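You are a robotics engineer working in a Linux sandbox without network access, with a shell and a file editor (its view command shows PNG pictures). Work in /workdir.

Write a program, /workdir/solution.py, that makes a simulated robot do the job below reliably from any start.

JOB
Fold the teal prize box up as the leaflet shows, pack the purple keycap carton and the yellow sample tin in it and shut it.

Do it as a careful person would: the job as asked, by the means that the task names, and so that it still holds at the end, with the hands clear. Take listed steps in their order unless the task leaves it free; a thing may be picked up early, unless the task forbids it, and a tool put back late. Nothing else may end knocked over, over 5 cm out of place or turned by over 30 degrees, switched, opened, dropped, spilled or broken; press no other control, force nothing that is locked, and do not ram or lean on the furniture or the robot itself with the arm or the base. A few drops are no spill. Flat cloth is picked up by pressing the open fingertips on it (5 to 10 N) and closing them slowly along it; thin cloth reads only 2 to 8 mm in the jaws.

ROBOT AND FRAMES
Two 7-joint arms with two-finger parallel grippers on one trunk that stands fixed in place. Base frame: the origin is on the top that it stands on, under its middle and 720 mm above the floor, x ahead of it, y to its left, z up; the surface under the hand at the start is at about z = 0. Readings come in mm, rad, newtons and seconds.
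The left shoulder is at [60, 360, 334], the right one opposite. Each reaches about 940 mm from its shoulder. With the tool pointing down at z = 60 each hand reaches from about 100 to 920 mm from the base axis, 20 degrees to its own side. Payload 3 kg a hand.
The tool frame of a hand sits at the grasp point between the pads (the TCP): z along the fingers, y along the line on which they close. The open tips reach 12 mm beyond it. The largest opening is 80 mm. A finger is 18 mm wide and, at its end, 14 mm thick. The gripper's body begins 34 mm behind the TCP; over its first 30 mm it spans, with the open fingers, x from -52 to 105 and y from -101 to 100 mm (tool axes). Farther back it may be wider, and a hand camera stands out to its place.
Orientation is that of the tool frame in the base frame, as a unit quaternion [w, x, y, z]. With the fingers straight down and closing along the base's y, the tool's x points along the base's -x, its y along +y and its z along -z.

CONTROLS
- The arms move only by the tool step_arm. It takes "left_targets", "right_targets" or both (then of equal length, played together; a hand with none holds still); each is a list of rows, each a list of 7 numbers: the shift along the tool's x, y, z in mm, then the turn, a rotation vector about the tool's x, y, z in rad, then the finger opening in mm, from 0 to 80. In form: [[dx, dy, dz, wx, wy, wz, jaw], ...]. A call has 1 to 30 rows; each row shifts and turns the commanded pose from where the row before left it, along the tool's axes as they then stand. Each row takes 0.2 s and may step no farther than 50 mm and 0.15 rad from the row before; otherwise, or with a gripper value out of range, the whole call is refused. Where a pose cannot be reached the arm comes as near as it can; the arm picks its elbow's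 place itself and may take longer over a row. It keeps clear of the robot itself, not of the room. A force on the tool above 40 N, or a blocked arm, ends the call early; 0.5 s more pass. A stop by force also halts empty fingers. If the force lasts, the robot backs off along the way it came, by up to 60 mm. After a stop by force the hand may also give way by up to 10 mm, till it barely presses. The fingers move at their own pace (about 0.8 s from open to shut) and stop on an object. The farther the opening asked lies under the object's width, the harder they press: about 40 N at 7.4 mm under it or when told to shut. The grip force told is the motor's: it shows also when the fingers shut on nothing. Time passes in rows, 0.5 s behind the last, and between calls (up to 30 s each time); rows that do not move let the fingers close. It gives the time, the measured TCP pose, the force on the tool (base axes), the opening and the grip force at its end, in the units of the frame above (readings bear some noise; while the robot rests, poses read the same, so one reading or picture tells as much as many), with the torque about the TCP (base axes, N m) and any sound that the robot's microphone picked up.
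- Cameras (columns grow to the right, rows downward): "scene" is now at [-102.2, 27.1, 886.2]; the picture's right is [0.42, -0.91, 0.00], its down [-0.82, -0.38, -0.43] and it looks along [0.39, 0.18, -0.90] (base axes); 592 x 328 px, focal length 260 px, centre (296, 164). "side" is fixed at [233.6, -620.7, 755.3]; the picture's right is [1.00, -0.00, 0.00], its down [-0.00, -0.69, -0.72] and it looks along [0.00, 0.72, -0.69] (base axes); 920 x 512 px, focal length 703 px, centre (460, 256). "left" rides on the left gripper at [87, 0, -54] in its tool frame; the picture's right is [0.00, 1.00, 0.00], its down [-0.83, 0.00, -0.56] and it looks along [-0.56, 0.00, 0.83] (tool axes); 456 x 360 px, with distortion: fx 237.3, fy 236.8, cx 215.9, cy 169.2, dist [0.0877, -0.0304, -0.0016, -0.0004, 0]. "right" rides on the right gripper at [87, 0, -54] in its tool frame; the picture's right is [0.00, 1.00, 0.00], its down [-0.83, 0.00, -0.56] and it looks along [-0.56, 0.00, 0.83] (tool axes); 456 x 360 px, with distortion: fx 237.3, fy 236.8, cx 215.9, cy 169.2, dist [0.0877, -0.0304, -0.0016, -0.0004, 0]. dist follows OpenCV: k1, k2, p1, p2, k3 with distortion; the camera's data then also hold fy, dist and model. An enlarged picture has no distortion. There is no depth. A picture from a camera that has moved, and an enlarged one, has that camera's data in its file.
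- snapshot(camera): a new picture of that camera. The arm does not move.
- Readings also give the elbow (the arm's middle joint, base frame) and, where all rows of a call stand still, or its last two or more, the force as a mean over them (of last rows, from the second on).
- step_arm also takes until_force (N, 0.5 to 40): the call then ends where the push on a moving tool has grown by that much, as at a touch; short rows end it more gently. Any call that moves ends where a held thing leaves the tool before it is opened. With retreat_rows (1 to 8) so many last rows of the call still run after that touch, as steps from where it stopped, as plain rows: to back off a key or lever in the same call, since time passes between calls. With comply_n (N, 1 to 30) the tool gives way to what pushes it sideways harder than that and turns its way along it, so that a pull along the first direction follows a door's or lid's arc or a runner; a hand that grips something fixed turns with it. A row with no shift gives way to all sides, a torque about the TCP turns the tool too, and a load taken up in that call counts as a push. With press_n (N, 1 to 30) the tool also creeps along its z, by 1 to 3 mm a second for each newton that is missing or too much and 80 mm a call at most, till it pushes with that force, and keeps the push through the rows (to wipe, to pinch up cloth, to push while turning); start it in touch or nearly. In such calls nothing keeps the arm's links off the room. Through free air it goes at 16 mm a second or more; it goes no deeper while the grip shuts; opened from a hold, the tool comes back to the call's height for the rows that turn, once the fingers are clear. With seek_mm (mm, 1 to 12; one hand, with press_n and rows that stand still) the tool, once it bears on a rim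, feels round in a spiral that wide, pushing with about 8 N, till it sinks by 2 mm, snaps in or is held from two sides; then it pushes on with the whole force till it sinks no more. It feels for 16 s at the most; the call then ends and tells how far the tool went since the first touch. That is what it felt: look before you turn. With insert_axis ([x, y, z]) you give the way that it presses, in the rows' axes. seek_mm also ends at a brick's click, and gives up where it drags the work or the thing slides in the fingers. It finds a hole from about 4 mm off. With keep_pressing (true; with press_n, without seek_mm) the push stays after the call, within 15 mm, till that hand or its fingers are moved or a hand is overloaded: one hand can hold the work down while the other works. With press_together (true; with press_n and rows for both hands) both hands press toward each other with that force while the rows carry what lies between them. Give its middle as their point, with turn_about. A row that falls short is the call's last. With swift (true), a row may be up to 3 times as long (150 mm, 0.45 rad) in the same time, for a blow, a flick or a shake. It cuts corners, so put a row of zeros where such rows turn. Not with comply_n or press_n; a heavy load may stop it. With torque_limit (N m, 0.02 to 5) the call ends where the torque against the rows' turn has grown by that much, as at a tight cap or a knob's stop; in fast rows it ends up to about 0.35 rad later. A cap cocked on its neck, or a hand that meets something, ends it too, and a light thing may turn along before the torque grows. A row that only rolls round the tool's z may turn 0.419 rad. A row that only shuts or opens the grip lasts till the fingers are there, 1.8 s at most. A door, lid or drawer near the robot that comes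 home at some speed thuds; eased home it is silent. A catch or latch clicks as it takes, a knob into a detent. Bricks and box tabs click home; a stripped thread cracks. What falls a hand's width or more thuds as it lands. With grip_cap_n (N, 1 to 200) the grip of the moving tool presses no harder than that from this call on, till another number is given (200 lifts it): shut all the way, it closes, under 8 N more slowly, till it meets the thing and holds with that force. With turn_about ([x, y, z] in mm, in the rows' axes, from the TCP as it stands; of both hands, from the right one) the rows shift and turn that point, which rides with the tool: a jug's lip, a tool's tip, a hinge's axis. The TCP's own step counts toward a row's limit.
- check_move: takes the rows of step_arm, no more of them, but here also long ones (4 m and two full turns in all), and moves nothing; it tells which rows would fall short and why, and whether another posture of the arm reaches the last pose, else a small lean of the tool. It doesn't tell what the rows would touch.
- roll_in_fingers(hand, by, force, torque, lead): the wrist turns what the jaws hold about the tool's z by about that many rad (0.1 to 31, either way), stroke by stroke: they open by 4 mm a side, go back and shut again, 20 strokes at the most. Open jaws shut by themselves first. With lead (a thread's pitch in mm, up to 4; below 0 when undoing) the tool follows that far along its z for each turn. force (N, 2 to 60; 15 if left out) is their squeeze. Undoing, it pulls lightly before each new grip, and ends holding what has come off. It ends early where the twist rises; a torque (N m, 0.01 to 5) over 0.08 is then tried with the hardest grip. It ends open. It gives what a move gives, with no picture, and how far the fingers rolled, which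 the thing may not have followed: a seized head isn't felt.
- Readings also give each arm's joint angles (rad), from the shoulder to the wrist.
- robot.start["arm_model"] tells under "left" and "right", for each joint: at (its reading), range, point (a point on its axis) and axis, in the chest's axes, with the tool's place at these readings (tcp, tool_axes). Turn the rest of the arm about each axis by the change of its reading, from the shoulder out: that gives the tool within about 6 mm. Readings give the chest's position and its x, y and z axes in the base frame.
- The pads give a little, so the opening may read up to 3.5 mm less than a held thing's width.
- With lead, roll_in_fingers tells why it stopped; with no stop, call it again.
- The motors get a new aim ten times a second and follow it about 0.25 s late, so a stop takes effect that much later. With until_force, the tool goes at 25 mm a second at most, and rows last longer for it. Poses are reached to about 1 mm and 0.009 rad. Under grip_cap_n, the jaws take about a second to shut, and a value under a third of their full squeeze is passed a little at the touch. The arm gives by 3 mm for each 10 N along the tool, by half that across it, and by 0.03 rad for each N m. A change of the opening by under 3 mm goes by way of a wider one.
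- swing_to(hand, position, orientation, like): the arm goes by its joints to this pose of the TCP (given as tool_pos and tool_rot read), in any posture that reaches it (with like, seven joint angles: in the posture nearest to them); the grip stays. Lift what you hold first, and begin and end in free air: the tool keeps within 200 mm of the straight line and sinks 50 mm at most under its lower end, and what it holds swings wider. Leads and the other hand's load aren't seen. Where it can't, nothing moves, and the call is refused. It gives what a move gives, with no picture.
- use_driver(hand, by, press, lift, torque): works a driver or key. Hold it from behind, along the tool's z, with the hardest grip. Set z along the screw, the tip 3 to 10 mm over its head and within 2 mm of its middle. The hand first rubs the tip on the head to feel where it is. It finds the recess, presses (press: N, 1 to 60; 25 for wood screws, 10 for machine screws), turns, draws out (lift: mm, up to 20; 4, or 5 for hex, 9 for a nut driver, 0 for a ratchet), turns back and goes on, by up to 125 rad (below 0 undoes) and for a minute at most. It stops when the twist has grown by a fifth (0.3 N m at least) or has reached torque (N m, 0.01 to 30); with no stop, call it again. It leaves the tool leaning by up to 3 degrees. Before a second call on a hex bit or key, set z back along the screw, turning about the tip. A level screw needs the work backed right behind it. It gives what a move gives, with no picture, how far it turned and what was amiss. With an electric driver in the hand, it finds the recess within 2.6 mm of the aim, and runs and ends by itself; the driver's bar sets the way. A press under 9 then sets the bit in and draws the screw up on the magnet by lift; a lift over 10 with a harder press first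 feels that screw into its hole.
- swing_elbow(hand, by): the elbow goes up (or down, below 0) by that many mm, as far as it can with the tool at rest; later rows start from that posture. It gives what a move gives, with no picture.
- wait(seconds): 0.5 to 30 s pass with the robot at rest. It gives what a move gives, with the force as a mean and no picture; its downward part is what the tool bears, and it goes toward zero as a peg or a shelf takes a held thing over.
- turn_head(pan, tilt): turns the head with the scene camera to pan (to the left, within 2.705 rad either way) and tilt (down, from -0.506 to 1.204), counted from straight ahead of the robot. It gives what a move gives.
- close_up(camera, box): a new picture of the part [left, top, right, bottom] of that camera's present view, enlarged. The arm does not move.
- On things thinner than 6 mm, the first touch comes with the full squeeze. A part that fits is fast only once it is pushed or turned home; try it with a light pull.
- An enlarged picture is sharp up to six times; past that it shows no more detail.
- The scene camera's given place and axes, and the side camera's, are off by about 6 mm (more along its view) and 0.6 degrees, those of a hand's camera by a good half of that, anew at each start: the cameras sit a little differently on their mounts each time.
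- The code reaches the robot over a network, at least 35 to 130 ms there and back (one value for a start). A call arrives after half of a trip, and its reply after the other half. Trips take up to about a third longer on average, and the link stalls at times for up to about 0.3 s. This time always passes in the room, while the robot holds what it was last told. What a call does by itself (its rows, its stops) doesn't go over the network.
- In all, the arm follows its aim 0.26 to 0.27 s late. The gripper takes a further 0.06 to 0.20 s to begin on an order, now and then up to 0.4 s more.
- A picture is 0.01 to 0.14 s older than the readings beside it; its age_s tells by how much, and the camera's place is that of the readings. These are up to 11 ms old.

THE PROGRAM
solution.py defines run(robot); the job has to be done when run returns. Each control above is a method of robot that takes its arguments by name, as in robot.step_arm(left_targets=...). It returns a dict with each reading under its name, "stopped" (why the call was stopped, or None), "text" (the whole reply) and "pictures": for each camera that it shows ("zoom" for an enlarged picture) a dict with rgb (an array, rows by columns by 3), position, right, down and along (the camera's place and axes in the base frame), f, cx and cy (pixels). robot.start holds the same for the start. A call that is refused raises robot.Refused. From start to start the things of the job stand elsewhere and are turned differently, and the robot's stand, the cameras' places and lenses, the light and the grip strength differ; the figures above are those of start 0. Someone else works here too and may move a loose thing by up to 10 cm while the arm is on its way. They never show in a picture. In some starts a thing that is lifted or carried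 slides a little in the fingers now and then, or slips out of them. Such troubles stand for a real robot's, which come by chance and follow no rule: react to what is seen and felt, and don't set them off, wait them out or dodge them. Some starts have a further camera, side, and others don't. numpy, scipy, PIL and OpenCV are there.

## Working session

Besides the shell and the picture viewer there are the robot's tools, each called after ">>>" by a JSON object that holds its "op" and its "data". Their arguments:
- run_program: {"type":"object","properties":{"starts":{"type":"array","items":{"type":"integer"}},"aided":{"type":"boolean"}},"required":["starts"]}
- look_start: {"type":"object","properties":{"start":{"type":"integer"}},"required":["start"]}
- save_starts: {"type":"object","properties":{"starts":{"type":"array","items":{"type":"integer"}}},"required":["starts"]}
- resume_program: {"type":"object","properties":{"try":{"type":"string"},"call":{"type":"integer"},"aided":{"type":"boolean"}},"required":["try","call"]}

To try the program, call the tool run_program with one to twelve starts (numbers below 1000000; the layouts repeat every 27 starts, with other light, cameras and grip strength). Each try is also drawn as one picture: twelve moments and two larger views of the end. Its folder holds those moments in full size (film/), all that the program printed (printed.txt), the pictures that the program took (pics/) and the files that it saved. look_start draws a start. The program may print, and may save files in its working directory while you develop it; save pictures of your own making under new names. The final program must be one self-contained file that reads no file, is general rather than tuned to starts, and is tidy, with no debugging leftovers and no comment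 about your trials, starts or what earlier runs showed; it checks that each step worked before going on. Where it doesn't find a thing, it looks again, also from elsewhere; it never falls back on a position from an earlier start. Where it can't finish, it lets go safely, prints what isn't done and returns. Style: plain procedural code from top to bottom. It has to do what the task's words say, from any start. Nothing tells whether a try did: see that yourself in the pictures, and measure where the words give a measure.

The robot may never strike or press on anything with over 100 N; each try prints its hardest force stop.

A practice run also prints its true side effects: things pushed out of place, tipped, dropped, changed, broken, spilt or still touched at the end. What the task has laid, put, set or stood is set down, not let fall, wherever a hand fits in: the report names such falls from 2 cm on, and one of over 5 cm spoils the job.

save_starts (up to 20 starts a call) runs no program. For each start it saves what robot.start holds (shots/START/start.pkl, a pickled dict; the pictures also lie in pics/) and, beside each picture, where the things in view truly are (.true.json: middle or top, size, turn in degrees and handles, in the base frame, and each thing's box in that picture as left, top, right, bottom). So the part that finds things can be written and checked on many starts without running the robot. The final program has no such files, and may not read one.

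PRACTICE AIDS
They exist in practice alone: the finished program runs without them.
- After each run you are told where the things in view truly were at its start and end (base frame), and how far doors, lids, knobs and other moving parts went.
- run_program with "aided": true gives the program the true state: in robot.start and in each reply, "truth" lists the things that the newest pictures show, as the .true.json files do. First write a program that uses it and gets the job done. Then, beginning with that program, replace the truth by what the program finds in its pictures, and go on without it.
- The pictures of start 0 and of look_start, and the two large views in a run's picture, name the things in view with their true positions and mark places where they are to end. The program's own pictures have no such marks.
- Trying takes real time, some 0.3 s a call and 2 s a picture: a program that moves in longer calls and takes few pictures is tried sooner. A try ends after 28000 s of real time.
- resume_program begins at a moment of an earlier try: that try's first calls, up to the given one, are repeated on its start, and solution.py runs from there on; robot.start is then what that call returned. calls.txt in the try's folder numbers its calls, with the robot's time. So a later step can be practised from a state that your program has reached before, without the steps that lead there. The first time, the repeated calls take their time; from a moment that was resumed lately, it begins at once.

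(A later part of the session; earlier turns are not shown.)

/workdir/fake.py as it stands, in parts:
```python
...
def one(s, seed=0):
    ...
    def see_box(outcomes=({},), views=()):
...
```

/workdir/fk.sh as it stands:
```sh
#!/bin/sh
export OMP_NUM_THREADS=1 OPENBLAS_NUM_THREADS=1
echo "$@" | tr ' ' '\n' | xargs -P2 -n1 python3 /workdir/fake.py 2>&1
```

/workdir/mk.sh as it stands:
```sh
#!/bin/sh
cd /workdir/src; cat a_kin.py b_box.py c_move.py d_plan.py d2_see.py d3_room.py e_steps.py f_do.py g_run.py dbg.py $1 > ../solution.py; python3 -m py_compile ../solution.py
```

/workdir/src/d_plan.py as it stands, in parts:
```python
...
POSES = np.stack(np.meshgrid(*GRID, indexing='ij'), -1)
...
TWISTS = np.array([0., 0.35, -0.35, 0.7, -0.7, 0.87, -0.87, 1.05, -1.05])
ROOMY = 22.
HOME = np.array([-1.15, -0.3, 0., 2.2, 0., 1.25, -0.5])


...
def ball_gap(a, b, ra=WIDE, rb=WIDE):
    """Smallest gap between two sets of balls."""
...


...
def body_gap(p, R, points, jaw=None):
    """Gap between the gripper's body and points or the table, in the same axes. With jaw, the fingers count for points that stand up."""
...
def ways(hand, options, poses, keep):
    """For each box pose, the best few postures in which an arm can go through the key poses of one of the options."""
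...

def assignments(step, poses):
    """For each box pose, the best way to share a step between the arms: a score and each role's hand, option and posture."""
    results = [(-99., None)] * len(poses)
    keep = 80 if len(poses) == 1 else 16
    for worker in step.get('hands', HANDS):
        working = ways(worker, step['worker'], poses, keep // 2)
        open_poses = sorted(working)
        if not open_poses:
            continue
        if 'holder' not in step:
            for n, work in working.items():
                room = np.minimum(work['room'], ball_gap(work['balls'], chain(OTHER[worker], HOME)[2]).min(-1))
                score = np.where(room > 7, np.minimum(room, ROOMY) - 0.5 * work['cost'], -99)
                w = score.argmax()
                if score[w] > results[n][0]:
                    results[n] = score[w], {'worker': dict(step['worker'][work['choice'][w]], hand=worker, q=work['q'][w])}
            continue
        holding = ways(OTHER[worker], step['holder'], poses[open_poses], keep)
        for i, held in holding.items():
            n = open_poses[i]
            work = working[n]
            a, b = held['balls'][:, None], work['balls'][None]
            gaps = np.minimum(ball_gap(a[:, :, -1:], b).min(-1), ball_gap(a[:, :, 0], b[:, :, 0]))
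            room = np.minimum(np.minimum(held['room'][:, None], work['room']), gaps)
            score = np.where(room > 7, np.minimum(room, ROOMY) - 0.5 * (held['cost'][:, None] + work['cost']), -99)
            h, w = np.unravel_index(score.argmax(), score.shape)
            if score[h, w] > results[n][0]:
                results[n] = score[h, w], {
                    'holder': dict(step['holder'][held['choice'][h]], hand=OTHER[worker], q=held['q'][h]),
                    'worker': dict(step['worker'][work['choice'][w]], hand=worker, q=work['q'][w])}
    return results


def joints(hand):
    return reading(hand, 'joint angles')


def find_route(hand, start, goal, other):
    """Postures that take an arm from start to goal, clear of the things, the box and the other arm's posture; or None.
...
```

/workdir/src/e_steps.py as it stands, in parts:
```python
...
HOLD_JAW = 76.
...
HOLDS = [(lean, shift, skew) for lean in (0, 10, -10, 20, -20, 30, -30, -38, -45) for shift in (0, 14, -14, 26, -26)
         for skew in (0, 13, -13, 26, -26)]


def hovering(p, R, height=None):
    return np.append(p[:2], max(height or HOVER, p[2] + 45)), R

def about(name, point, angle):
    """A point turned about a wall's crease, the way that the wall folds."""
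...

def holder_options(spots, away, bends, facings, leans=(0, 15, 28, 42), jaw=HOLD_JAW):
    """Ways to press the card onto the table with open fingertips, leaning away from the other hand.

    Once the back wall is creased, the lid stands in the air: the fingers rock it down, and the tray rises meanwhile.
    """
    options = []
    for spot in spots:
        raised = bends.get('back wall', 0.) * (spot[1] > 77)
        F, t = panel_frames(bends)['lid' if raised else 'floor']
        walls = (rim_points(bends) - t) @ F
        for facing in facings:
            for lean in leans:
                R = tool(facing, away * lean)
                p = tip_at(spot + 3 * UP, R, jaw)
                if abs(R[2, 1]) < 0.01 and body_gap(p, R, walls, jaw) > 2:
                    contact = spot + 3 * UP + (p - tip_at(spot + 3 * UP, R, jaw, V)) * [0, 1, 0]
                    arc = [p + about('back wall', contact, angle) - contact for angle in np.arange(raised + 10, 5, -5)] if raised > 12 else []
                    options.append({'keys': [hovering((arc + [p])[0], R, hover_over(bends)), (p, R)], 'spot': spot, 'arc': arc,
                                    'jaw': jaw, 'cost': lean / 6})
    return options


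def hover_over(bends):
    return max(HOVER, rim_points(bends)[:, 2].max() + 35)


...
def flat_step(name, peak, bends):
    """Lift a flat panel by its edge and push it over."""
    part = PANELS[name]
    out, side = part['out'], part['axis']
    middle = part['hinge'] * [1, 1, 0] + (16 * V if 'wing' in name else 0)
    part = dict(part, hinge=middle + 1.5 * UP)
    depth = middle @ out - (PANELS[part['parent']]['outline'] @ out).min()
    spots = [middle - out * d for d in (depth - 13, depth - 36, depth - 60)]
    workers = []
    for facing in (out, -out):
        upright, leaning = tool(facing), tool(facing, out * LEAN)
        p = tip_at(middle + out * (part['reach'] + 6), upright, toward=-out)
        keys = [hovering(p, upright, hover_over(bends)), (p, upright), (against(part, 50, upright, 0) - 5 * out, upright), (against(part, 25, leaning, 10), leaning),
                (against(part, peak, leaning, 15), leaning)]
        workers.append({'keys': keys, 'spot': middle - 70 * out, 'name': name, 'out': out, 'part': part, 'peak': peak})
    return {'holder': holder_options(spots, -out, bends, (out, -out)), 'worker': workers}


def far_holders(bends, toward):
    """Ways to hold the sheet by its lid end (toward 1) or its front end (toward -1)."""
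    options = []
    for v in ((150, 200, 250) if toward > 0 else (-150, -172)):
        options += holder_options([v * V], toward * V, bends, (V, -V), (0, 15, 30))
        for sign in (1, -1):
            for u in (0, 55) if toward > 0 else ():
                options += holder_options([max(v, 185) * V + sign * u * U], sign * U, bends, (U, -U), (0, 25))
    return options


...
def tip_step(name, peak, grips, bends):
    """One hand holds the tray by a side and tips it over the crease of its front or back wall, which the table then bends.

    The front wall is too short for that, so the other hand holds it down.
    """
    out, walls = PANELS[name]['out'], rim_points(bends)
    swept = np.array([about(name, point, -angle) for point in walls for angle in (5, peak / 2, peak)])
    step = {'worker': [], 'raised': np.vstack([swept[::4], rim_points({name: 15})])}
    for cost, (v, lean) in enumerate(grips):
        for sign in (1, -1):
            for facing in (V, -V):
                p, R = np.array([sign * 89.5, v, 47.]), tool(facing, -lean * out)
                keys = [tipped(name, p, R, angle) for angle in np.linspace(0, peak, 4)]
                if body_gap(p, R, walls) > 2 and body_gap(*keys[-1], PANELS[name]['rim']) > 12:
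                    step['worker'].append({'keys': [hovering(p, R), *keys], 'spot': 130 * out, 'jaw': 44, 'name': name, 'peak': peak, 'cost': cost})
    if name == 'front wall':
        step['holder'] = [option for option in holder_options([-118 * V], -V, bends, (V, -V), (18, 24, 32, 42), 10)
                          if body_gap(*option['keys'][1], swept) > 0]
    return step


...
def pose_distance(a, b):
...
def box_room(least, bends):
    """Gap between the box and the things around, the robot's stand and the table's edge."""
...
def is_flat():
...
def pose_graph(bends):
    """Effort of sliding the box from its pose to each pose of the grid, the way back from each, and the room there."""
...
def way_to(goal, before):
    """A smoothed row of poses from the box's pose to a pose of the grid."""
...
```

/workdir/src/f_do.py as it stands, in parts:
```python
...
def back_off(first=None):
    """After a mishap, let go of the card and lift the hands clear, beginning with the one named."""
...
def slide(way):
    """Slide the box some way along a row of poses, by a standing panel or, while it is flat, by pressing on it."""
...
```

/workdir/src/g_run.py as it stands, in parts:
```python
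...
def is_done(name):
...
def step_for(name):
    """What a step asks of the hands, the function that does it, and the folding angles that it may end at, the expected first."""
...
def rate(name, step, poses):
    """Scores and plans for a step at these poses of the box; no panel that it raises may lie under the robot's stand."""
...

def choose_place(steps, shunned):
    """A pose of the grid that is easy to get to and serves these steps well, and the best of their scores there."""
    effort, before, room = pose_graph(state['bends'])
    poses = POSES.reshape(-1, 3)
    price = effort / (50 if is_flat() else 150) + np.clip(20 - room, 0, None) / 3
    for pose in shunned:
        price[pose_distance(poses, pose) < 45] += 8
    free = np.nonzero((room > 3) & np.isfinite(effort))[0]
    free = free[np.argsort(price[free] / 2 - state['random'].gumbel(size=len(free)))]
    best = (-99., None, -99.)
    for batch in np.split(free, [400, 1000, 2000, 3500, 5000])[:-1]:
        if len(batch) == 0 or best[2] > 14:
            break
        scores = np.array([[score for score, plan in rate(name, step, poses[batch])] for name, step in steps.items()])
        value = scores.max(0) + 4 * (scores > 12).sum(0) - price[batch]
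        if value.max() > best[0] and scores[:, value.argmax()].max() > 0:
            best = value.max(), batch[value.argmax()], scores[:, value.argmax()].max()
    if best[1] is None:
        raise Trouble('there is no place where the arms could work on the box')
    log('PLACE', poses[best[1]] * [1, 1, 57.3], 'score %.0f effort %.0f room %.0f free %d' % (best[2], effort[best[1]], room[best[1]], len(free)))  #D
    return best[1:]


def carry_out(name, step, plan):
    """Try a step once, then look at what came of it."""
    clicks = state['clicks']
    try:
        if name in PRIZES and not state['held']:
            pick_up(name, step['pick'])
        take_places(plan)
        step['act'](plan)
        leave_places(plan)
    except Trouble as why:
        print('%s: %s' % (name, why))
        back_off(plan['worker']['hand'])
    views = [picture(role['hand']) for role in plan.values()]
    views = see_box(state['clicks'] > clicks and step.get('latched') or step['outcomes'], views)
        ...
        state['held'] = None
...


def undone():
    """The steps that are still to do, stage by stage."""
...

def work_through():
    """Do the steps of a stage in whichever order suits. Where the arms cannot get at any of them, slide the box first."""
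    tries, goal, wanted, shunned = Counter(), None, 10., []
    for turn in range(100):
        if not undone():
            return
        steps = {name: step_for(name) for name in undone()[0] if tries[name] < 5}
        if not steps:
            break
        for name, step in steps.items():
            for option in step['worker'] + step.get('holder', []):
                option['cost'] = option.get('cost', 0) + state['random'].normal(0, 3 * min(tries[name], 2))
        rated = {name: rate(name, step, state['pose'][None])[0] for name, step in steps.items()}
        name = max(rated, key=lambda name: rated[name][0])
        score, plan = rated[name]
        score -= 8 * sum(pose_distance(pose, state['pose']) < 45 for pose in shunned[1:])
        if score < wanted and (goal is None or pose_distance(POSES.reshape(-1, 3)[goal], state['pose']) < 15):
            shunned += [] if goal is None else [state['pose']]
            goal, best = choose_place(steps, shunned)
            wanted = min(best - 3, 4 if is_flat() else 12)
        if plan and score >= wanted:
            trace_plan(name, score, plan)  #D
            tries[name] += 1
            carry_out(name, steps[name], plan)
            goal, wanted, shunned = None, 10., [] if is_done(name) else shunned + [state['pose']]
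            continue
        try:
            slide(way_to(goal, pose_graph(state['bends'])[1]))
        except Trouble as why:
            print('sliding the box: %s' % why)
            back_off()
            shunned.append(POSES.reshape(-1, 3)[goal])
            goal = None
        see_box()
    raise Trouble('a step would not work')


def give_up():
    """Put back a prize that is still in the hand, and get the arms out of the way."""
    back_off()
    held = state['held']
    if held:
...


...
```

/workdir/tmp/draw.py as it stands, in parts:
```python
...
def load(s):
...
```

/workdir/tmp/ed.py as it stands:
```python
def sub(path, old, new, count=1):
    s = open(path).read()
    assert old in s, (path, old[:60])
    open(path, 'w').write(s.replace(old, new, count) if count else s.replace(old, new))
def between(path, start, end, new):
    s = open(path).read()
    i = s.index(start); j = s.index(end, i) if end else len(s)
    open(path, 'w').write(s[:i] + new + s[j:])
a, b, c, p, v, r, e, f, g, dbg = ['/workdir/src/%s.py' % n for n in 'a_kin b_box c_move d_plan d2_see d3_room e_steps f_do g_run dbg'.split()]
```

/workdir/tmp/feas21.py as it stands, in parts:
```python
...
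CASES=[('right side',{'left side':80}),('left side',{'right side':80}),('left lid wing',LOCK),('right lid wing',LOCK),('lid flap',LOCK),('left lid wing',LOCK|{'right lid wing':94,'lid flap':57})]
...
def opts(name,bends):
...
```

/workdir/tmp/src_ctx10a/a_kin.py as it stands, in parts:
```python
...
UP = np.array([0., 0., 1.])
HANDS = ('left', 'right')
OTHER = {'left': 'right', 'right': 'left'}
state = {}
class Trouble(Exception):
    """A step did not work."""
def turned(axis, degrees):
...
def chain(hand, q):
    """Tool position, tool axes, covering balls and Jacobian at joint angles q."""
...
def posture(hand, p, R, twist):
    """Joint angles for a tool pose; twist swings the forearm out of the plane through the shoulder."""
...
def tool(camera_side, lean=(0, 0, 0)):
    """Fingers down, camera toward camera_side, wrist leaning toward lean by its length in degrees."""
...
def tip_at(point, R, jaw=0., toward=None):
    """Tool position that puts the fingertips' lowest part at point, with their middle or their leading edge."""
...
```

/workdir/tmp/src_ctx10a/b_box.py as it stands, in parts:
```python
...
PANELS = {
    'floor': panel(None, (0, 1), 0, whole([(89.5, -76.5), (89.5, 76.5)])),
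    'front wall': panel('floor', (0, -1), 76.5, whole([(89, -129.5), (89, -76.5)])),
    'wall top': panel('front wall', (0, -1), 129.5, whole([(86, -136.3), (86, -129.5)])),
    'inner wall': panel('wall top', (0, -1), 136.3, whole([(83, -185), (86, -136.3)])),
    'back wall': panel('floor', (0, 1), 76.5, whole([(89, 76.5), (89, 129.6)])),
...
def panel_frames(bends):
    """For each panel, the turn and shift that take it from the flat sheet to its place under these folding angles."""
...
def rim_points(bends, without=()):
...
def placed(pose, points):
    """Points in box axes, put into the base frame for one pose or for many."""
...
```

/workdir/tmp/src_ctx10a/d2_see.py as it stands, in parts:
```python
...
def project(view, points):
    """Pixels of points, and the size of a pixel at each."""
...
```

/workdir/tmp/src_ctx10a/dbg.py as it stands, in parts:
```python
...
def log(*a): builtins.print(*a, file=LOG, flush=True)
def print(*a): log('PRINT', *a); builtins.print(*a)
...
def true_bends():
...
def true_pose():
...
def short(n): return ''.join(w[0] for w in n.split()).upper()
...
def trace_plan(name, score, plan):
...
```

```bash
cd /workdir && cat > tmp/feas24.py <<'E'
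import sys,time,itertools
exec(open('/workdir/tmp/feas21.py').read().split('for s in map')[0])
G['GRID'][0]=np.arange(40.,801,20); POSES=G['POSES']=np.stack(np.meshgrid(*G['GRID'],indexing='ij'),-1)
for s in map(int,sys.argv[1:]):
  load(s); state['refused']={h:[] for h in HANDS}; state['passed']={h:[] for h in HANDS}
  for name,b in CASES[2:]:
    state['bends']=b
    room=box_room(least_over_grid,b).ravel(); poses=POSES.reshape(-1,3); poses=poses[(room>3)&(poses[:,0]>480)]
    step=step_for(name)
    sc=np.array([x for bb in np.array_split(poses,len(poses)//300+1) for x,_ in rate(name,step,bb)])
    print(s,name,len(poses),(sc>3).sum(),(sc>12).sum(),(poses[np.argsort(-sc)[:4]]*[1,1,57.3]).round().tolist(),flush=True)
E
cat > tmp/feas25.py <<'E'
import sys,time,itertools
exec(open('/workdir/tmp/feas21.py').read().split('for s in map')[0])
from collections import Counter
for s in map(int,sys.argv[1:]):
  load(s); state['refused']={h:[] for h in HANDS}; state['passed']={h:[] for h in HANDS}
  for name,b in CASES[2:3]+CASES[5:]:
    state['bends']=b
    room=box_room(least_over_grid,b).ravel(); poses=POSES.reshape(-1,3); poses=poses[(room>3)&(poses[:,1]>-200)]
    step=step_for(name); O=opts(name,b)
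    w=np.array([x for x,_ in rate(name,{'worker':step['worker']},poses)]); P=poses[w>3]
    for holder in (step['holder'],O):
        res=[rate(name,dict(step,holder=holder),p[None])[0] for p in P]; sc=np.array([x for x,_ in res])
        print(s,name,len(P),(sc>-20).sum(),(sc>3).sum(),(sc>10).sum(),Counter(p['holder'].get('tag') for x,p in res if p).most_common(6),flush=True)
E
export OMP_NUM_THREADS=1; python3 tmp/feas24.py 19 20 21 > tmp/o1.txt & python3 tmp/feas25.py 19 20 21 > tmp/o2.txt; wait; cat tmp/o1.txt; echo; cat tmp/o2.txt
```

```text
19 left lid wing 1975 54 22 [[520.0, -400.0, -50.0], [800.0, -140.0, 130.0], [560.0, -400.0, -40.0], [540.0, -380.0, -50.0]]
19 right lid wing 1975 45 41 [[800.0, -180.0, 60.0], [780.0, -160.0, 60.0], [780.0, -160.0, 50.0], [800.0, -180.0, 50.0]]
19 lid flap 1975 192 167 [[780.0, -160.0, 40.0], [760.0, -220.0, 30.0], [740.0, -180.0, 30.0], [760.0, -200.0, 30.0]]
19 left lid wing 2128 11 4 [[600.0, -300.0, -50.0], [580.0, -200.0, -70.0], [800.0, -140.0, 120.0], [600.0, -320.0, -50.0]]
20 left lid wing 1708 51 19 [[800.0, -140.0, 130.0], [520.0, -400.0, -50.0], [540.0, -380.0, -50.0], [560.0, -360.0, -50.0]]
20 right lid wing 1708 36 32 [[800.0, -180.0, 60.0], [800.0, -180.0, 50.0], [800.0, -200.0, 50.0], [760.0, -200.0, 50.0]]
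20 lid flap 1708 119 95 [[740.0, -240.0, 20.0], [740.0, -220.0, 20.0], [720.0, -240.0, 10.0], [700.0, -220.0, 10.0]]
20 left lid wing 1869 12 2 [[800.0, -140.0, 120.0], [600.0, -320.0, -50.0], [580.0, -340.0, -50.0], [600.0, -340.0, -50.0]]
21 left lid wing 2155 64 23 [[800.0, -140.0, 130.0], [800.0, -140.0, 140.0], [780.0, -120.0, 140.0], [740.0, -120.0, 150.0]]
21 right lid wing 2155 53 46 [[800.0, -180.0, 60.0], [800.0, -200.0, 60.0], [760.0, -200.0, 50.0], [760.0, -220.0, 50.0]]
21 lid flap 2155 182 154 [[760.0, -180.0, 30.0], [760.0, -160.0, 30.0], [740.0, -240.0, 20.0], [760.0, -200.0, 30.0]]
21 left lid wing 2334 15 6 [[600.0, -300.0, -50.0], [580.0, -200.0, -70.0], [800.0, -160.0, 120.0], [800.0, -140.0, 120.0]]

19 left lid wing 56 1 1 1 [(None, 1)]
19 left lid wing 56 34 18 4 [((40, 30, 45, 0, -18), 4), ((13, 30, -90, -45, -18), 3), ((13, -30, 90, -30, -18), 3), ((13, -30, -135, 0, 18), 2), ((13, 0, 45, 0, -18), 2), ((40, 30, -90, -45, -18), 2)]
19 left lid wing 120 7 7 4 [(None, 7)]
19 left lid wing 120 16 10 4 [((40, -30, -135, -15, 18), 5), ((40, 30, 0, 0, 0), 5), ((40, 0, 0, 0, 0), 3), ((40, -30, 45, 15, -18), 2), ((40, -30, 135, -30, -18), 1)]
20 left lid wing 119 1 1 0 [(None, 1)]
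20 left lid wing 119 63 45 18 [((70, 30, 0, 0, -18), 7), ((13, 30, -90, -30, 18), 7), ((13, 0, -135, 0, 18), 6), ((40, 30, 45, 0, -18), 6), ((13, 30, -135, 0, 18), 5), ((13, -30, -135, 0, 18), 4)]
20 left lid wing 186 5 5 3 [(None, 5)]
20 left lid wing 186 22 17 5 [((40, -30, -135, -15, 18), 11), ((40, 0, 0, 0, 0), 4), ((40, 30, 0, 0, 0), 4), ((40, -30, 45, 15, -18), 2), ((40, 0, -135, 0, 0), 1)]
21 left lid wing 84 2 2 0 [(None, 2)]
21 left lid wing 84 56 39 16 [((13, 30, -90, -30, 18), 7), ((70, 30, 0, 0, -18), 6), ((13, 0, -135, 0, 18), 5), ((40, 30, 45, 0, -18), 5), ((13, 30, -135, 0, 18), 4), ((13, -30, -135, 0, 18), 3)]
21 left lid wing 140 2 1 1 [(None, 2)]
21 left lid wing 140 22 17 6 [((40, -30, -135, -15, 18), 11), ((40, 0, 0, 0, 0), 4), ((40, -30, 45, 15, -18), 2), ((40, -30, 135, -30, -18), 2), ((40, 0, 135, 0, 0), 1), ((40, 0, 45, 0, 0), 1)]
```

```bash
cd /workdir && cp -r src tmp/src_ctx11a && cat > tmp/e1.py <<'E'
from ed import *
between(e,"def holder_options(","def hover_over",'''def leaning_to(away, leans):
    return [tool(sign * away, away * lean) for sign in (1, -1) for lean in leans]


def holder_options(spots, axes, bends, jaw=HOLD_JAW, cost=0.):
    """Ways to press the card onto the table with the fingertips, at these spots and with these tool axes.

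    Once the back wall is creased, the lid stands in the air: the fingers rock it down, and the tray rises meanwhile.
    """
    options, height = [], hover_over(bends)
    for spot in spots:
        raised = bends.get('back wall', 0.) * (spot[1] > 77)
        F, t = panel_frames(bends)['lid' if raised else 'floor']
        walls, spot = (rim_points(bends) - t) @ F, spot + 3 * UP
        for R in axes:
            p = tip_at(spot, R, jaw)
            if all(body_gap(tip_at(spot, S, jaw), S, walls, jaw) > 2 for S in (R, F.T @ R)):
                contact = spot + (p - tip_at(spot, R, jaw, V)) * V
                arc = [p + about('back wall', contact, angle) - contact for angle in np.arange(raised + 10, 5, -5)] if raised > 12 else []
                options.append({'keys': [hovering((arc + [p])[0], R, height), (p, R)], 'spot': spot, 'arc': arc, 'jaw': jaw,
                                'cost': cost + np.degrees(np.arccos(-R[2, 2] * 0.9999)) / 6})
    return options


''')
sub(e,"""    return {'holder': holder_options(spots, -out, bends, (out, -out)), 'worker': workers}
""","""    spare = holder_options([spot + shift * side for spot in spots[:2] for shift in (0, 30, -30)], SLANTS, bends, 0., 6.)
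    return {'holder': holder_options(spots, leaning_to(-out, (0, 15, 28, 42)), bends), 'spare holder': spare, 'worker': workers}
""")
sub(e,"holder_options([v * V], toward * V, bends, (V, -V), (0, 15, 30))","holder_options([v * V], leaning_to(toward * V, (0, 15, 30)), bends)")
sub(e,"holder_options([max(v, 185) * V + sign * u * U], sign * U, bends, (U, -U), (0, 25))","holder_options([max(v, 185) * V + sign * u * U], leaning_to(sign * U, (0, 25)), bends)")
sub(e,"holder_options([-118 * V], -V, bends, (V, -V), (18, 24, 32, 42), 10)","holder_options([-118 * V], leaning_to(-V, (18, 24, 32, 42)), bends, 10.)")
sub(e,"""         for skew in (0, 13, -13, 26, -26)]
""","""         for skew in (0, 13, -13, 26, -26)]
SLANTS = [turned(UP, facing) @ tool(U, lean * U) @ turned(U, roll)
          for facing in range(0, 360, 45) for lean in range(-45, 46, 15) for roll in (0, 18, -18)]
""")
between(p,"def assignments(","def joints(",'''def assignments(step, poses):
    """For each box pose, the best way to share a step between the arms: a score and each role's hand, option and posture.

    A single pose is searched more thoroughly. Where only the working hand has a way, the score is HALF_WAY.
    """
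    results = [(-99., None)] * len(poses)
    holders = step.get('holder', []) + step.get('spare holder', []) * (len(poses) == 1)
    for worker in step.get('hands', HANDS):
        working = ways(worker, step['worker'], poses, 40 if len(poses) == 1 else 8)
        open_poses = sorted(working)
        if not open_poses:
            continue
        if 'holder' not in step:
            for n, work in working.items():
                room = np.minimum(work['room'], ball_gap(work['balls'], chain(OTHER[worker], HOME)[2]).min(-1))
                score = np.where(room > 7, np.minimum(room, ROOMY) - 0.5 * work['cost'], -99)
                w = score.argmax()
                if score[w] > results[n][0]:
                    results[n] = score[w], {'worker': dict(step['worker'][work['choice'][w]], hand=worker, q=work['q'][w])}
            continue
        holding = ways(OTHER[worker], holders, poses[open_poses], 400 if len(poses) == 1 else 16)
        for i, held in holding.items():
            n = open_poses[i]
            work = working[n]
            a = held['balls']
            gaps = np.transpose([np.minimum(ball_gap(a[:, -1:], b).min(-1), ball_gap(a[:, 0], b[0])) for b in work['balls']])
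            room = np.minimum(np.minimum(held['room'][:, None], work['room']), gaps)
            score = np.where(room > 7, np.minimum(room, ROOMY) - 0.5 * (held['cost'][:, None] + work['cost']),
                             HALF_WAY + np.clip(room, -99, 0) / 5)
            h, w = np.unravel_index(score.argmax(), score.shape)
            if score[h, w] > results[n][0]:
                results[n] = score[h, w], None if room[h, w] <= 7 else {
                    'holder': dict(holders[held['choice'][h]], hand=OTHER[worker], q=held['q'][h]),
                    'worker': dict(step['worker'][work['choice'][w]], hand=worker, q=work['q'][w])}
    return results


''')
sub(p,"ROOMY = 22.\n","ROOMY = 22.\nHALF_WAY = -50.\n")
between(g,"def choose_place(","def carry_out(",'''def choose_place(steps, shunned):
    """A pose of the grid that is easy to get to and serves these steps well, and the best of their scores there.

    If a quick search finds none that is good, the likeliest poses are gone through one by one.
    """
    effort, before, room = pose_graph(state['bends'])
    poses = POSES.reshape(-1, 3)
    price = effort / (50 if is_flat() else 150) + np.clip(20 - room, 0, None) / 3
    for pose in shunned:
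        price[pose_distance(poses, pose) < 45] += 8
    free = np.nonzero((room > 3) & np.isfinite(effort))[0]
    free = free[np.argsort(price[free] / 2 - state['random'].gumbel(size=len(free)))]
    scores = np.full((len(steps), len(poses)), -99.)

    def values():
        return scores.max(0) + 4 * (scores > 12).sum(0) - price

    def good_enough():
        return scores[:, values().argmax()].max() > 14

    for batch in np.split(free, [400, 1000, 2000, 3500, 5000])[:-1]:
        if len(batch) and not good_enough():
            scores[:, batch] = [[score for score, plan in rate(name, step, poses[batch])] for name, step in steps.items()]
    likely = np.minimum(scores, HALF_WAY + 2) - price / 2 + state['random'].gumbel(0, 1.5, scores.shape)
    for k, i in zip(*np.unravel_index(np.argsort(-likely.ravel())[:90], scores.shape)):
        if scores[k, i] > -99 and not good_enough():
            scores[k, i] = rate(*list(steps.items())[k], poses[[i]])[0][0]
    best = np.where(scores.max(0) > -10, values(), -np.inf).argmax()
    if scores[:, best].max() <= -10:
        raise Trouble('there is no place where the arms could work on the box')
    log('PLACE', poses[best] * [1, 1, 57.3], 'score %.0f effort %.0f room %.0f free %d good %d' % (scores[:, best].max(), effort[best], room[best], len(free), (scores > 0).sum()))  #D
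    return best, scores[:, best].max()


''')
between(g,"def work_through(","def give_up(",'''def work_through():
    """Do the steps of a stage in whichever order suits. Where the arms cannot get at any of them, slide the box first."""
    tries, goal, wanted, failed, shunned = Counter(), None, 10., [], []
    for turn in range(100):
        if not undone():
            return
        steps = {name: step_for(name) for name in undone()[0] if tries[name] < 5}
        if not steps:
            break
        for name, step in steps.items():
            for option in step['worker'] + step.get('holder', []):
                option['cost'] = option.get('cost', 0) + state['random'].normal(0, 3 * min(tries[name], 2))
        rated = {name: rate(name, step, state['pose'][None])[0] for name, step in steps.items()}
        name = max(rated, key=lambda name: rated[name][0])
        score, plan = rated[name]
        score -= 8 * sum(pose_distance(pose, state['pose']) < 45 for pose in failed[1:])
        if goal is not None and pose_distance(POSES.reshape(-1, 3)[goal], state['pose']) < 15:
            goal, wanted, shunned = None, wanted - 6, shunned + [state['pose']]
        if score < wanted and goal is None:
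            goal, best = choose_place(steps, failed[1:] + shunned[1:])
            wanted = min(best - 3, (4 if is_flat() else 12) - 3 * len(shunned))
        if plan and score >= wanted:
            trace_plan(name, score, plan)  #D
            tries[name] += 1
            carry_out(name, steps[name], plan)
            goal, wanted, failed, shunned = None, 10., [] if is_done(name) else failed + [state['pose']], []
            continue
        start = state['pose']
        try:
            slide(way_to(goal, pose_graph(state['bends'])[1]))
        except Trouble as why:
            print('sliding the box: %s' % why)
            back_off()
            start = None
        see_box()
        if start is None or pose_distance(start, state['pose']) < 10:
            goal, wanted, shunned = None, wanted - 6, shunned + 2 * [POSES.reshape(-1, 3)[goal]]
    raise Trouble('a step would not work')


''')
E
PYTHONPATH=tmp python3 tmp/e1.py && ./mk.sh && time ./fk.sh 19 20 21 0
```

```text
19 sim 1075 calls 559 cpu 56: LS14 ~156 RS18 ~255 LFE21 LBE19 ~435 ~201 RBE18 RFE18 ~43 FW13 ~93 IW19 ~197 BW13 LF17 ~421 RLW18 ~275 ~42 LLW13 ~275 PKC22 (0, 0, 0) YST22 (0, 0, 0) ~263 L21 OK
20 sim 1096 calls 568 cpu 87: ~166 LS15 ~132 RS15 ~284 LFE22 LBE20 ~557 RFE19 RBE16 ~598 FW12 ~158 IW16 ~91 BW19 ~124 LF15 ~281 LLW20 RLW14 ~248 PKC22 (0, 0, 0) ~91 YST19 (0, 0, 0) ~301 L18 OK
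0 sim 993 calls 513 cpu 50: LS9 ~248 RS13 LFE22 RFE21 ~206 LBE21 ~435 RBE12 ~465 FW15 ~140 IW22 BW21 ~340 LLW20 RLW16 ~291 LF21 ~143 PKC22 (0, 0, 0) YST22 (0, 0, 0) L17 OK
21 sim 1128 calls 587 cpu 95: ~159 LS16 ~107 RS17 ~315 LFE19 ~66 LBE20 ~174 RFE15 ~496 RBE18 ~29 FW14 ~89 IW14 ~189 BW9 LF19 ~214 LLW10 ~301 RLW14 ~147 PKC20 (0, 0, 0) YST22 (0, 0, 0) ~276 L21 OK
real	2m33.088s
user	4m28.239s
sys	0m20.665s
```

```bash
cd /workdir && cat src/dbg.py s.sh d.sh; ./s.sh 074_start9 200 | head -40; ./d.sh 074_start9 140 175 | cut -c1-220
```

```text
# ---- debugging layer
import time, pickle, builtins
np.set_printoptions(precision=1, suppress=True, linewidth=200)
LOG = open('log.txt', 'w')
FULL = open('full.txt', 'w')
TRUE = {}
SPLIT = 5
def log(*a): builtins.print(*a, file=LOG, flush=True)
def print(*a): log('PRINT', *a); builtins.print(*a)
def absorb(reply):
    for t in reply.get('truth') or []: TRUE[t['name'].replace('teal prize box', '').strip()] = t
_note = note
def note(reply):
    builtins.print(reply['text'], '\n', file=FULL, flush=True)
    absorb(reply)
    return _note(reply)
_view_of = view_of
def view_of(camera, reply):
    absorb(reply); state['npic'] = state.get('npic', 0) + 1
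    return dict(_view_of(camera, reply), raw=(camera, {'pictures': reply['pictures']}, {k: v for k, v in state['reply'].items() if 'joint a' in k or 'opening' in k}))
def true_bends():
    return {n: t['now'] for n, t in TRUE.items() if 'now' in t}
def true_pose():
    b = TRUE['']; return np.array([b['centre'][0], b['centre'][1], np.radians(b['yaw'])])
def short(n): return ''.join(w[0] for w in n.split()).upper()
def angles():
    if '' not in TRUE: return ''
    return ' '.join(f"{short(n)}={a:.0f}" for n, a in sorted(true_bends().items()) if abs(a) > 0.4) + ' @' + str([TRUE[''].get(k) for k in ('centre', 'yaw', 'tilt')]).replace('.0', '')
def trace_move(hand, p, reply):
    B = pose_axes(state.get('pose', np.zeros(3))).T; m = tool_pose(hand)[0]; c = state.get('pose', np.zeros(3)) * [1, 1, 0]
    extra = [l[:130] for l in reply['text'].split('\n') if l and not l.startswith(('left_', 'right_', 'chest', 'head', 't:', 'stopped', 'stops so', 'left joints', 'right joints')) and 'changed by as' not in l]
    stop = 'STOP ' + str(reply['stopped'])[11:70] if reply['stopped'] else ''
    log(f"  t{reply['t']:.0f} {hand[0]}", B @ (m - c), 'e', B @ (m - p), 'F', B @ reading(hand, 'contact_force'), 'j', reply[hand + '_opening'], stop, extra or '')
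def trace_swing(hand, q, reply):
    d = np.abs(joints(hand) - q).max()
    log(f"  t{reply['t']:.0f} {hand[0]} swing dq {d:.2f} e", tool_pose(hand)[0] - aim(hand)[0], reply['stopped'] or '')
def ang(text=''): log('    >', text, angles(), state['reply'].get('sound') or '')
def pose_error(pose, true):
    return np.append(((pose - true) * [1, 1, 0] @ pose_axes(true))[:2], np.degrees(wrapped(pose[2] - true[2])))
def dump(kind, views, **more):
    state['ndump'] = state.get('ndump', 0) + 1
    pickle.dump(dict(kind=kind, raw=[v['raw'] for v in views], true=dict(TRUE), **{k: state[k] for k in ('pose', 'bends', 'mounts', 'whites')},
                     heights=state['heights'].astype('f2'), **more), open('look%03d.pkl' % state['ndump'], 'wb'))
    return state['ndump']
def trace_look(kind, fit, views, outcome=None):
    err = pose_error(fit['pose'], true_pose()) if '' in TRUE else ''
    log('LOOK', dump(kind, views, outcome=outcome), kind, 'pic', state['npic'], 'share %.2f len %d' % (fit['share'], fit['length']), 'moved', pose_error(fit['pose'], state['pose']), 'err', err,
        {short(n): (round(float(a)), round(float(fit['bends'][n])), true_bends().get(n)) for n, a in (outcome or {}).items()} or '')
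def trace_prize(name, seen, views):
    t = TRUE.get(name); err = pose_error(seen, np.array([*t['centre'][:2], np.radians(t['yaw'])])) if t and seen is not None else seen
    log('PRIZE', dump(name, views), name, 'score %.2f' % state.get('score', 0), 'err', err)
def trace_plan(name, score, plan):
    log('PLAN', name, round(score), 't', state['reply']['t'], state['pose'] * [1, 1, 57.3], {r: (plan[r]['hand'], plan[r]['spot'].round(), plan[r]['keys'][1][1][:, 0], plan[r]['keys'][1][1][:, 2]) for r in plan})
def trace_route(case):
    log('NOROUTE', case[0], [q.round(2).tolist() for q in case[1:]])
    pickle.dump((case, {k: state.get(k) for k in ('pose', 'bends', 'heights', 'table top', 'prizes', 'board')}), open('route%d.pkl' % (time.time() * 100 % 1e7), 'wb'))
#!/bin/sh
# summary of a run folder
grep -E "^(LOOK|PRIZE|PLAN|PLACE|SLIDE|NOROUTE|PRINT|  REFUSED)|FORCE40|passed its limit|out of reach|click" runs/$1/log.txt | sed -E "s/ \{'(holder|worker)'.*//; s/array//g; s/  */ /g; s/np.float64//g" | cut -c1-${2:-200}
#!/bin/sh
# d.sh run t0 t1 : detail between sim times
awk -v a=$2 -v b=$3 '{ if (match($1,/^t[0-9]+$/)) t=substr($1,2)+0; if (t>=a && t<=b) print }' runs/$1/log.txt | grep -v "swing dq 0.0" | sed -E 's/the force on the tool passed its limit.*/FORCE40/; s/STOP row ([0-9]+) .*(changed by|line|push).*/TOUCH \1/; s/array//g; s/  */ /g; s/\((left|right) hand\): //' | cut -c1-${4:-180}
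PLACE [ 260. -200. 130.] score 15 effort 414 room 20 free 4102
SLIDE left [-116. -102. 3.] 6 [ 240. -220. -190.]
LOOK 1 hover pic 8 share 1.00 len 378 moved [ 1. -2.3 -0.3] err [ 2.8 -2.5 -0.4] 
LOOK 2 park pic 9 share 1.00 len 1036 moved [-11.6 5.5 5.9] err [ 0.7 -1.5 -0.1] 
SLIDE left [ 116. -102. 3.] 6 [ 260. -200. -230.]
LOOK 3 hover pic 10 share 1.00 len 518 moved [ 0.9 -0.6 0.2] err [ 1.5 -2.2 0.1] 
LOOK 4 park pic 11 share 0.98 len 1204 moved [-7.9 2.3 3.9] err [ 0.8 0.1 -0.1] 
PLAN right side 17 t 122.0 [ 263.3 -207.5 -226.1]
LOOK 5 hover pic 13 share 1.00 len 1344 moved [ 1.2 -1.3 0.1] err [ 2.1 -1.2 0. ] 
 t162 l [83.1 0.3 44.2] e [0. 0. 0.] F [1.6 0.3 1.2] j 0.1 STOP row 23 (right hand): the force on the tool passed its limit 
PRINT right side: the left hand was stopped or fell short
LOOK 6 park pic 16 share 0.96 len 2856 moved [-14.8 0.1 -0.6] err [ 1.5 -0.9 0.4] {'RS': (68, 67, 61.4)}
PLAN left side 11 t 174.2 [ 273.6 -217.3 -226.6]
LOOK 7 hover pic 18 share 1.00 len 1876 moved [0.4 0.8 0.1] err [ 1.9 -0.1 0.5] 
LOOK 8 park pic 21 share 0.98 len 3080 moved [0.3 1.2 0.3] err [ 1.4 -0.1 -0.3] {'LS': (84, 84, 82.2)}
PLACE [ 280. -140. -180.] score 20 effort 185 room 21 free 1362
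SLIDE left right side 6 [ 280. -140. -180.]
LOOK 9 hover pic 22 share 1.00 len 266 moved [ 0.2 -1.2 0.7] err [ 1.5 -1.7 0.3] 
PRINT sliding the box: the left hand did not get hold of the card
LOOK 10 park pic 23 share 0.70 len 1792 moved [-19.1 0.7 -1.3] err [17.6 -1.6 0.4] 
LOOK 11 park pic 23 share 0.84 len 1736 moved [-19.1 0.7 -1.3] err [17.7 -1.6 0.4] {'LS': (56, 57, 82.0)}
PLACE [260. -60. 120.] score 18 effort 202 room 27 free 1185
SLIDE left right side 9 [ 260. -60. -240.]
LOOK 12 hover pic 24 share 0.58 len 266 moved [-5.4 2.2 0.2] err [12.3 0.6 0.7] 
LOOK 13 park pic 25 share 0.71 len 1428 moved [-12.5 6.4 -0.3] err [ 1.1 2. -0.3] 
LOOK 14 park pic 25 share 0.90 len 1414 moved [-12.8 7.8 -0.3] err [ 0.8 3.4 -0.3] {'LS': (84, 84, 81.7)}
PLAN left front ear 20 t 306.7 [259.7 -75. 119.7]
LOOK 15 hover pic 27 share 0.96 len 770 moved [ 0.5 -4.4 0.1] err [ 1.2 -1. -0.2] 
LOOK 16 park pic 30 share 0.91 len 2100 moved [-0.8 -1.3 -0.1] err [ 1. -0.6 -0.4] {'LFE': (88, 88, 84.1)}
PLACE [ 260. -160. -180.] score 20 effort 233 room 40 free 1393
SLIDE left left side 7 [ 260. -160. 180.]
LOOK 17 hover pic 31 share 0.95 len 308 moved [-1.5 -0.8 -0.8] err [-0.2 -0.9 -1.1] 
LOOK 18 park pic 32 share 0.85 len 1274 moved [ 0.6 -0.9 0.2] err [ 0.6 -0.9 0.2] 
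PLAN left back ear 17 t 407.7 [ 259.6 -159.4 180.1]
NOROUTE right [[-1.12, -0.3, -0.02, 2.2, -0.01, 1.25, -0.49], [-0.81, -0.48, 2.0, 2.46, 0.48, 0.79, -0.79], [0.48, 0.99, 0.84, 1.49, -0.67, 1.04, -0.12]]
LOOK 19 hover pic 34 share 0.97 len 1358 moved [-0. -0.4 0.2] err [ 0.4 -1. 0.3] 
NOROUTE right [[-0.81, -0.49, 1.99, 2.46, 0.49, 0.79, -0.8], [-1.15, -0.3, 0.0, 2.2, 0.0, 1.25, -0.5], [0.51, 0.97, 0.8, 1.5, -0.62, 1.02, -0.14]]
LOOK 20 park pic 37 share 0.92 len 2310 moved [-0. -0.3 -0. ] err [ 0.3 -1.1 0.2] {'LBE': (84, 84, 84.5)}
PLAN right front ear 15 t 479.3 [ 259.6 -159. 180.2]
LOOK 21 hover pic 39 share 0.93 len 1176 moved [-0. 0.1 0. ] err [ 0.3 -0.9 0.2] 
 t141 r [-85.3 0.6 18.1] e [-0.7 0.6 0. ] F [ 0.5 -0.2 1.2] j 76.0 TOUCH 8
 t143 r [-85.3 0.7 17.6] e [-0.6 0.7 0. ] F [ 2.3 2.2 26.2] j 75.9 
 t144 l [157.5 1.2 35. ] e [ 0.4 1.2 -0.2] F [-0.6 0.3 -0.6] j 0.1 
 t145 l [156.9 0.3 14.5] e [-0.2 0.3 -0.7] F [ 0.1 0.8 -0.2] j 0.1 
 t146 l [156.5 0.2 13.4] e [0.4 0.2 0. ] F [-0.4 -0.6 0.5] j 0.1 
 t149 l [150.4 0.2 13.8] e [-0. 0.2 0.4] F [0.5 0.1 0.7] j 0.1 TOUCH 9
 edge error -0.704179109764274
 t150 l [148.5 0.8 12.6] e [ 4.6 0.8 -0.1] F [12.8 0.2 1. ] j 0.1 
 t153 l [131.3 0.3 50.3] e [2.9 0.3 1.4] F [9.8 0.1 4.5] j 0.1 
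 > lifted LS=2 RS=44 @[[267, -210, 2], 134, 0] 
 t155 l [155.2 -0.8 35.8] e [-0.3 -0.8 -0.2] F [-0.3 0.7 0. ] j 0.1 
 > rest LS=2 RS=17 @[[267, -210, 2], 134, 0] 
 t157 l [150.6 -0.6 20.9] e [ 0.6 -0.6 -0.1] F [ 0.3 0.6 -0.6] j 0.1 
 t162 l [83.1 0.3 44.2] e [0. 0. 0.] F [1.6 0.3 1.2] j 0.1 STOP row 23 FORCE40
PRINT right side: the left hand was stopped or fell short
 t163 l [ 84.3 1.6 102.4] e [ 1.2 1.2 -2.6] F [-0.8 0.1 -0.4] j 0.1 
 t164 r [-88.8 1. 104.5] e [ 0.7 1.1 -0.5] F [-0.3 -0. 0.1] j 76.0 
LOOK 6 park pic 16 share 0.96 len 2856 moved [-14.8 0.1 -0.6] err [ 1.5 -0.9 0.4] {'RS': (68, 67, 61.4)}
PLAN left side 11 t 174.2 [ 273.6 -217.3 -226.6] {'holder': ('left', ([54., 0., 0.]), ([ 1. , 0. , -0.3]), ([-0.3, 0. , -1. ])), 'worker': ('right', ([-157., 0., 0.]), ([-1., 0., 0
```

```bash
cd /workdir && grep -h "^PLAN" runs/074_start{0,5,23,9}/log.txt runs/061_start2/log.txt | grep -E "side|wing|flap" | sed -E "s/array//g; s/  */ /g; s/'worker'.*//" | cut -c1-150; ./s.sh 074_start0 150 | grep -A12 "PLAN lid flap" | head -40; ls tmp/*.py | tr '\n' ' '
```

```text
PLAN left side 5 t 178.2 [274.1 314.3 94.1] {'holder': ('left', ([76., 0., 0.]), ([-0.7, 0. , 0.7]), ([-0.7, 0. , -0.7])), 
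PLAN right side 8 t 328.5 [340.8 260.6 -90.1] {'holder': ('left', ([-30., 0., 0.]), ([-0.9, 0. , -0.5]), ([ 0.5, 0. , -0.9])), 
PLAN left lid wing 20 t 1405.6 [ 247.2 387.5 -162.7] {'holder': ('right', ([ 72., 216., 0.]), ([ 1. , 0. , -0.3]), ([-0.3, 0. , -1. ])), 
PLAN lid flap 13 t 1506.4 [ 277.7 378.6 -133.4] {'holder': ('left', ([ 0., 143., 0.]), ([ 0., -1., 0.]), ([ 0., 0., -1.])), 
PLAN lid flap 11 t 1569.3 [ 277.3 378.3 -133.4] {'holder': ('left', ([ 0., 143., 0.]), ([ 0., -1., 0.]), ([ 0., 0., -1.])), 
PLAN left side 20 t 134.5 [ 194.1 -133.6 -177.5] {'holder': ('left', ([54., 0., 0.]), ([1., 0., 0.]), ([ 0., 0., -1.])), 
PLAN right side 21 t 241.6 [318.8 -40.9 160.5] {'holder': ('right', ([-54., 0., 0.]), ([-1., 0., 0.]), ([ 0., 0., -1.])), 
PLAN right lid wing 20 t 911.1 [162.1 -59.1 -89.7] {'holder': ('left', ([-72., 216., 0.]), ([-1., 0., 0.]), ([ 0., 0., -1.])), 
PLAN lid flap 21 t 1007.9 [ 202.1 -218.2 -29.5] {'holder': ('right', ([ 0., 166., 0.]), ([ 0., -1., 0.]), ([ 0., 0., -1.])), 
PLAN left lid wing 14 t 1074.0 [ 201.9 -219.5 -29.2] {'holder': ('right', ([ 49., 216., 0.]), ([1., 0., 0.]), ([ 0., 0., -1.])), 
PLAN left side 6 t 86.7 [ 221.8 147.4 -130.3] {'holder': ('left', ([76., 0., 0.]), ([-0.9, 0. , 0.5]), ([-0.5, 0. , -0.9])), 
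PLAN right side 18 t 200.3 [298.9 1.8 80.1] {'holder': ('right', ([-54., 0., 0.]), ([-1., 0., 0.]), ([ 0., 0., -1.])), 
PLAN lid flap 22 t 931.3 [359.9 303.1 180. ] {'holder': ('left', ([ 0., 143., 0.]), ([ 0., -1., 0.]), ([ 0., 0., -1.])), 
PLAN right lid wing 20 t 998.5 [360. 305.3 179.8] {'holder': ('left', ([-72., 216., 0.]), ([0.9, 0. , 0.5]), ([ 0.5, 0. , -0.9])), 
PLAN left lid wing 21 t 1100.1 [ 159.5 121.9 -110. ] {'holder': ('right', ([ 49., 216., 0.]), ([1., 0., 0.]), ([ 0., 0., -1.])), 
PLAN right side 17 t 122.0 [ 263.3 -207.5 -226.1] {'holder': ('right', ([-76., 0., 0.]), ([0.7, 0. , 0.7]), ([ 0.7, 0. , -0.7])), 
PLAN left side 11 t 174.2 [ 273.6 -217.3 -226.6] {'holder': ('left', ([54., 0., 0.]), ([ 1. , 0. , -0.3]), ([-0.3, 0. , -1. ])), 
PLAN left side 19 t 39.3 [318.6 149.4 156.2] {'holder': ('right', ([54., 0., 0.]), ([-0.9, 0. , 0.5]), ([-0.5, 0. , -0.9])), 
PLAN left side 23 t 97.8 [318.6 149.7 156.3] {'holder': ('right', ([54., 0., 0.]), ([-0.9, 0. , 0.5]), ([-0.5, 0. , -0.9])), 
PLAN left side 17 t 173.4 [317.4 152.3 156.4] {'holder': ('right', ([76., 0., 0.]), ([-1. , 0. , 0.3]), ([-0.3, 0. , -1. ])), 
PLAN right side 18 t 283.8 [455.8 161. 120.4] {'holder': ('right', ([-54., 0., 0.]), ([-1., 0., 0.]), ([ 0., 0., -1.])), 
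PLAN right side 11 t 303.7 [455.7 160.9 120.4] {'holder': ('right', ([-30., 0., 0.]), ([-1., 0., 0.]), ([ 0., 0., -1.])), 
PLAN right side 23 t 348.8 [397.9 121.3 100.6] {'holder': ('right', ([-54., 0., 0.]), ([-1., 0., 0.]), ([ 0., 0., -1.])), 
PLAN right side 14 t 366.8 [397.9 121.3 100.6] {'holder': ('right', ([-54., 0., 0.]), ([-1. , 0. , -0.3]), ([ 0.3, 0. , -1. ])), 
PLAN right side 20 t 436.5 [285.1 98.5 0.7] {'holder': ('right', ([-30., 0., 0.]), ([-1. , 0. , -0.3]), ([ 0.3, 0. , -1. ])), 
PLAN left lid wing 21 t 1008.7 [247. 251.9 204. ] {'holder': ('right', ([ 72., 216., 0.]), ([1., 0., 0.]), ([ 0., 0., -1.])), 
PLAN right lid wing 21 t 1079.0 [246. 251.5 203.5] {'holder': ('left', ([-49., 216., 0.]), ([-1., 0., 0.]), ([ 0., 0., -1.])), 
PLAN lid flap 19 t 1151.1 [246.8 251.5 203.8] {'holder': ('left', ([ 0., 143., 0.]), ([ 0., -1., 0.]), ([ 0., 0., -1.])), 
PLAN lid flap 13 t 1506.4 [ 277.7 378.6 -133.4]
LOOK 92 hover pic 126 share 1.00 len 1190 moved [ 3.4 -0.2 0.8] err [ 1.7 -0.8 0.4] 
LOOK 93 park pic 129 share 0.73 len 2212 moved [-1.8 0.1 -0.6] err [-1.7 -0.6 -0.6] {'LF': (16, 20, 58.6)}
LOOK 94 park pic 129 share 0.74 len 2184 moved [-1.8 -0.1 -0.5] err [-1.8 -0.8 -0.5] {'LLW': (98, 100, 95.0)}
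PLAN lid flap 11 t 1569.3 [ 277.3 378.3 -133.4]
LOOK 95 hover pic 131 share 0.69 len 1036 moved [ 2.6 -0.9 1. ] err [ 1.5 -1.6 0.6] 
PRINT lid flap: the right hand felt nothing where it should have
LOOK 96 park pic 134 share 0.84 len 2226 moved [-2.3 -0.4 -0.4] err [-1.3 -0.9 -0.3] {'LF': (24, 28, 58.5)}
PLACE [ 260. 380. -150.] score 19 effort 275 room 7 free 1454
SLIDE left left side 3 [ 260. 380. -150.]
LOOK 97 hover pic 135 share 0.94 len 994 moved [ 5.5 -0.9 0.3] err [ 4.9 -1.6 0.1] 
 t1631 l [-90.5 3.1 47.1] e [0. 0. 0.] F [-0.3 -1. 0. ] j 29.9 ["left hand out of reach, approached as far as the arm can: row 1 (row 1: the arm can't
PRINT sliding the box: the left hand was stopped or fell short
LOOK 98 park pic 136 share 0.28 len 1302 moved [-2.3 12.2 1.8] err [ -0.7 -15.3 -11.2] 
LOOK 99 park pic 137 share 0.34 len 3234 moved [-16. 65.4 13.2] err [-2.1 39.7 0.2] 
LOOK 100 park pic 137 share 0.55 len 3584 moved [-13. 52.8 12.9] err [-2. 26.7 -0.1] {'LF': (98, 98, 58.5)}
LOOK 101 park pic 144 share 0.70 len 11326 moved [-6.4 26.4 12.6] err [-1.5 -0.4 -0.4] 
tmp/blend.py tmp/draw.py tmp/e1.py tmp/ed.py tmp/feas19.py tmp/feas20.py tmp/feas21.py tmp/feas22.py tmp/feas23.py tmp/feas24.py tmp/feas25.py tmp/maps2.py tmp/near.py tmp/sol_057.py tmp/sol_fake.py tmp/t1.py tmp/t10.py tmp/t11.py tmp/t12.py tmp/t13.py tmp/t14.py tmp/t15.py tmp/t16.py tmp/t2.py tmp/t20.py tmp/t21.py tmp/t22.py tmp/t23.py tmp/t24.py tmp/t3.py tmp/t4.py tmp/t5.py tmp/t6.py tmp/t7.py tmp/t8.py tmp/t9.py tmp/v0.py tmp/x_ears.py tmp/x_lid.py tmp/x_survey.py 
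```

```bash
cd /workdir && cat > tmp/lk.py <<'E'
import sys,pickle,os
exec(open('/workdir/tmp/draw.py').read())
def getlook(run,n):
    d=pickle.load(open(f'/workdir/runs/{run}/look{n:03d}.pkl','rb'))
    state.update({k:d[k] for k in ('pose','bends','mounts','whites')},heights=d['heights'].astype(float),held=None)
    views=[]
    for cam,reply,rd in d['raw']:
        state['reply']=rd; views.append(G['_view_of'](cam,reply))
    G['TRUE'].clear(); G['TRUE'].update(d['true']); return d,views
def show(views,fits,path='/workdir/tmp/m.png'):
    ims=[]
    for v in views:
        im=v['rgb'].clip(0,255).astype('u1')[...,::-1].copy(); im[~v['clear']]//=2
        for (pose,b),c in zip(fits,((0,0,255),(0,255,255),(255,0,255))):
            for name,(R,t) in panel_frames(b).items():
                cv2.polylines(im,[project(v,placed(pose,PANELS[name]['outline']@R.T+t))[0].round().astype('i4')],True,c,1)
        ims.append(cv2.resize(im,None,fx=360/im.shape[0],fy=360/im.shape[0],interpolation=cv2.INTER_AREA))
    cv2.imwrite(path,np.hstack(ims))
if __name__=='__main__':
    d,views=getlook(sys.argv[1],int(sys.argv[2]))
    tb={n:a for n,a in true_bends().items() if n in PANELS}
    print({short(n):a for n,a in tb.items()},'\n',{short(n):round(float(a)) for n,a in d['bends'].items()},d['outcome'])
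    show(views,[(d['pose'],d['bends']|(d['outcome'] or {})),(true_pose(),tb)])
E
python3 tmp/lk.py 074_start0 93
```

```text
{'IW': 99.7, 'WT': 79.4, 'LFE': 89.6, 'FW': 89.6, 'LS': 90.7, 'LBE': 83.1, 'RFE': 89.6, 'LLW': 95.0, 'BW': 11.3, 'L': -0.4, 'LF': 58.6, 'RBE': 83.2, 'RLW': 0.8, 'RS': 90.9} 
 {'LS': 90, 'RS': 90, 'RBE': 85, 'RFE': 90, 'LBE': 85, 'LFE': 90, 'FW': 90, 'WT': 90, 'IW': 90, 'BW': 14, 'LLW': 96} {'lid flap': np.float64(16.0)}
```

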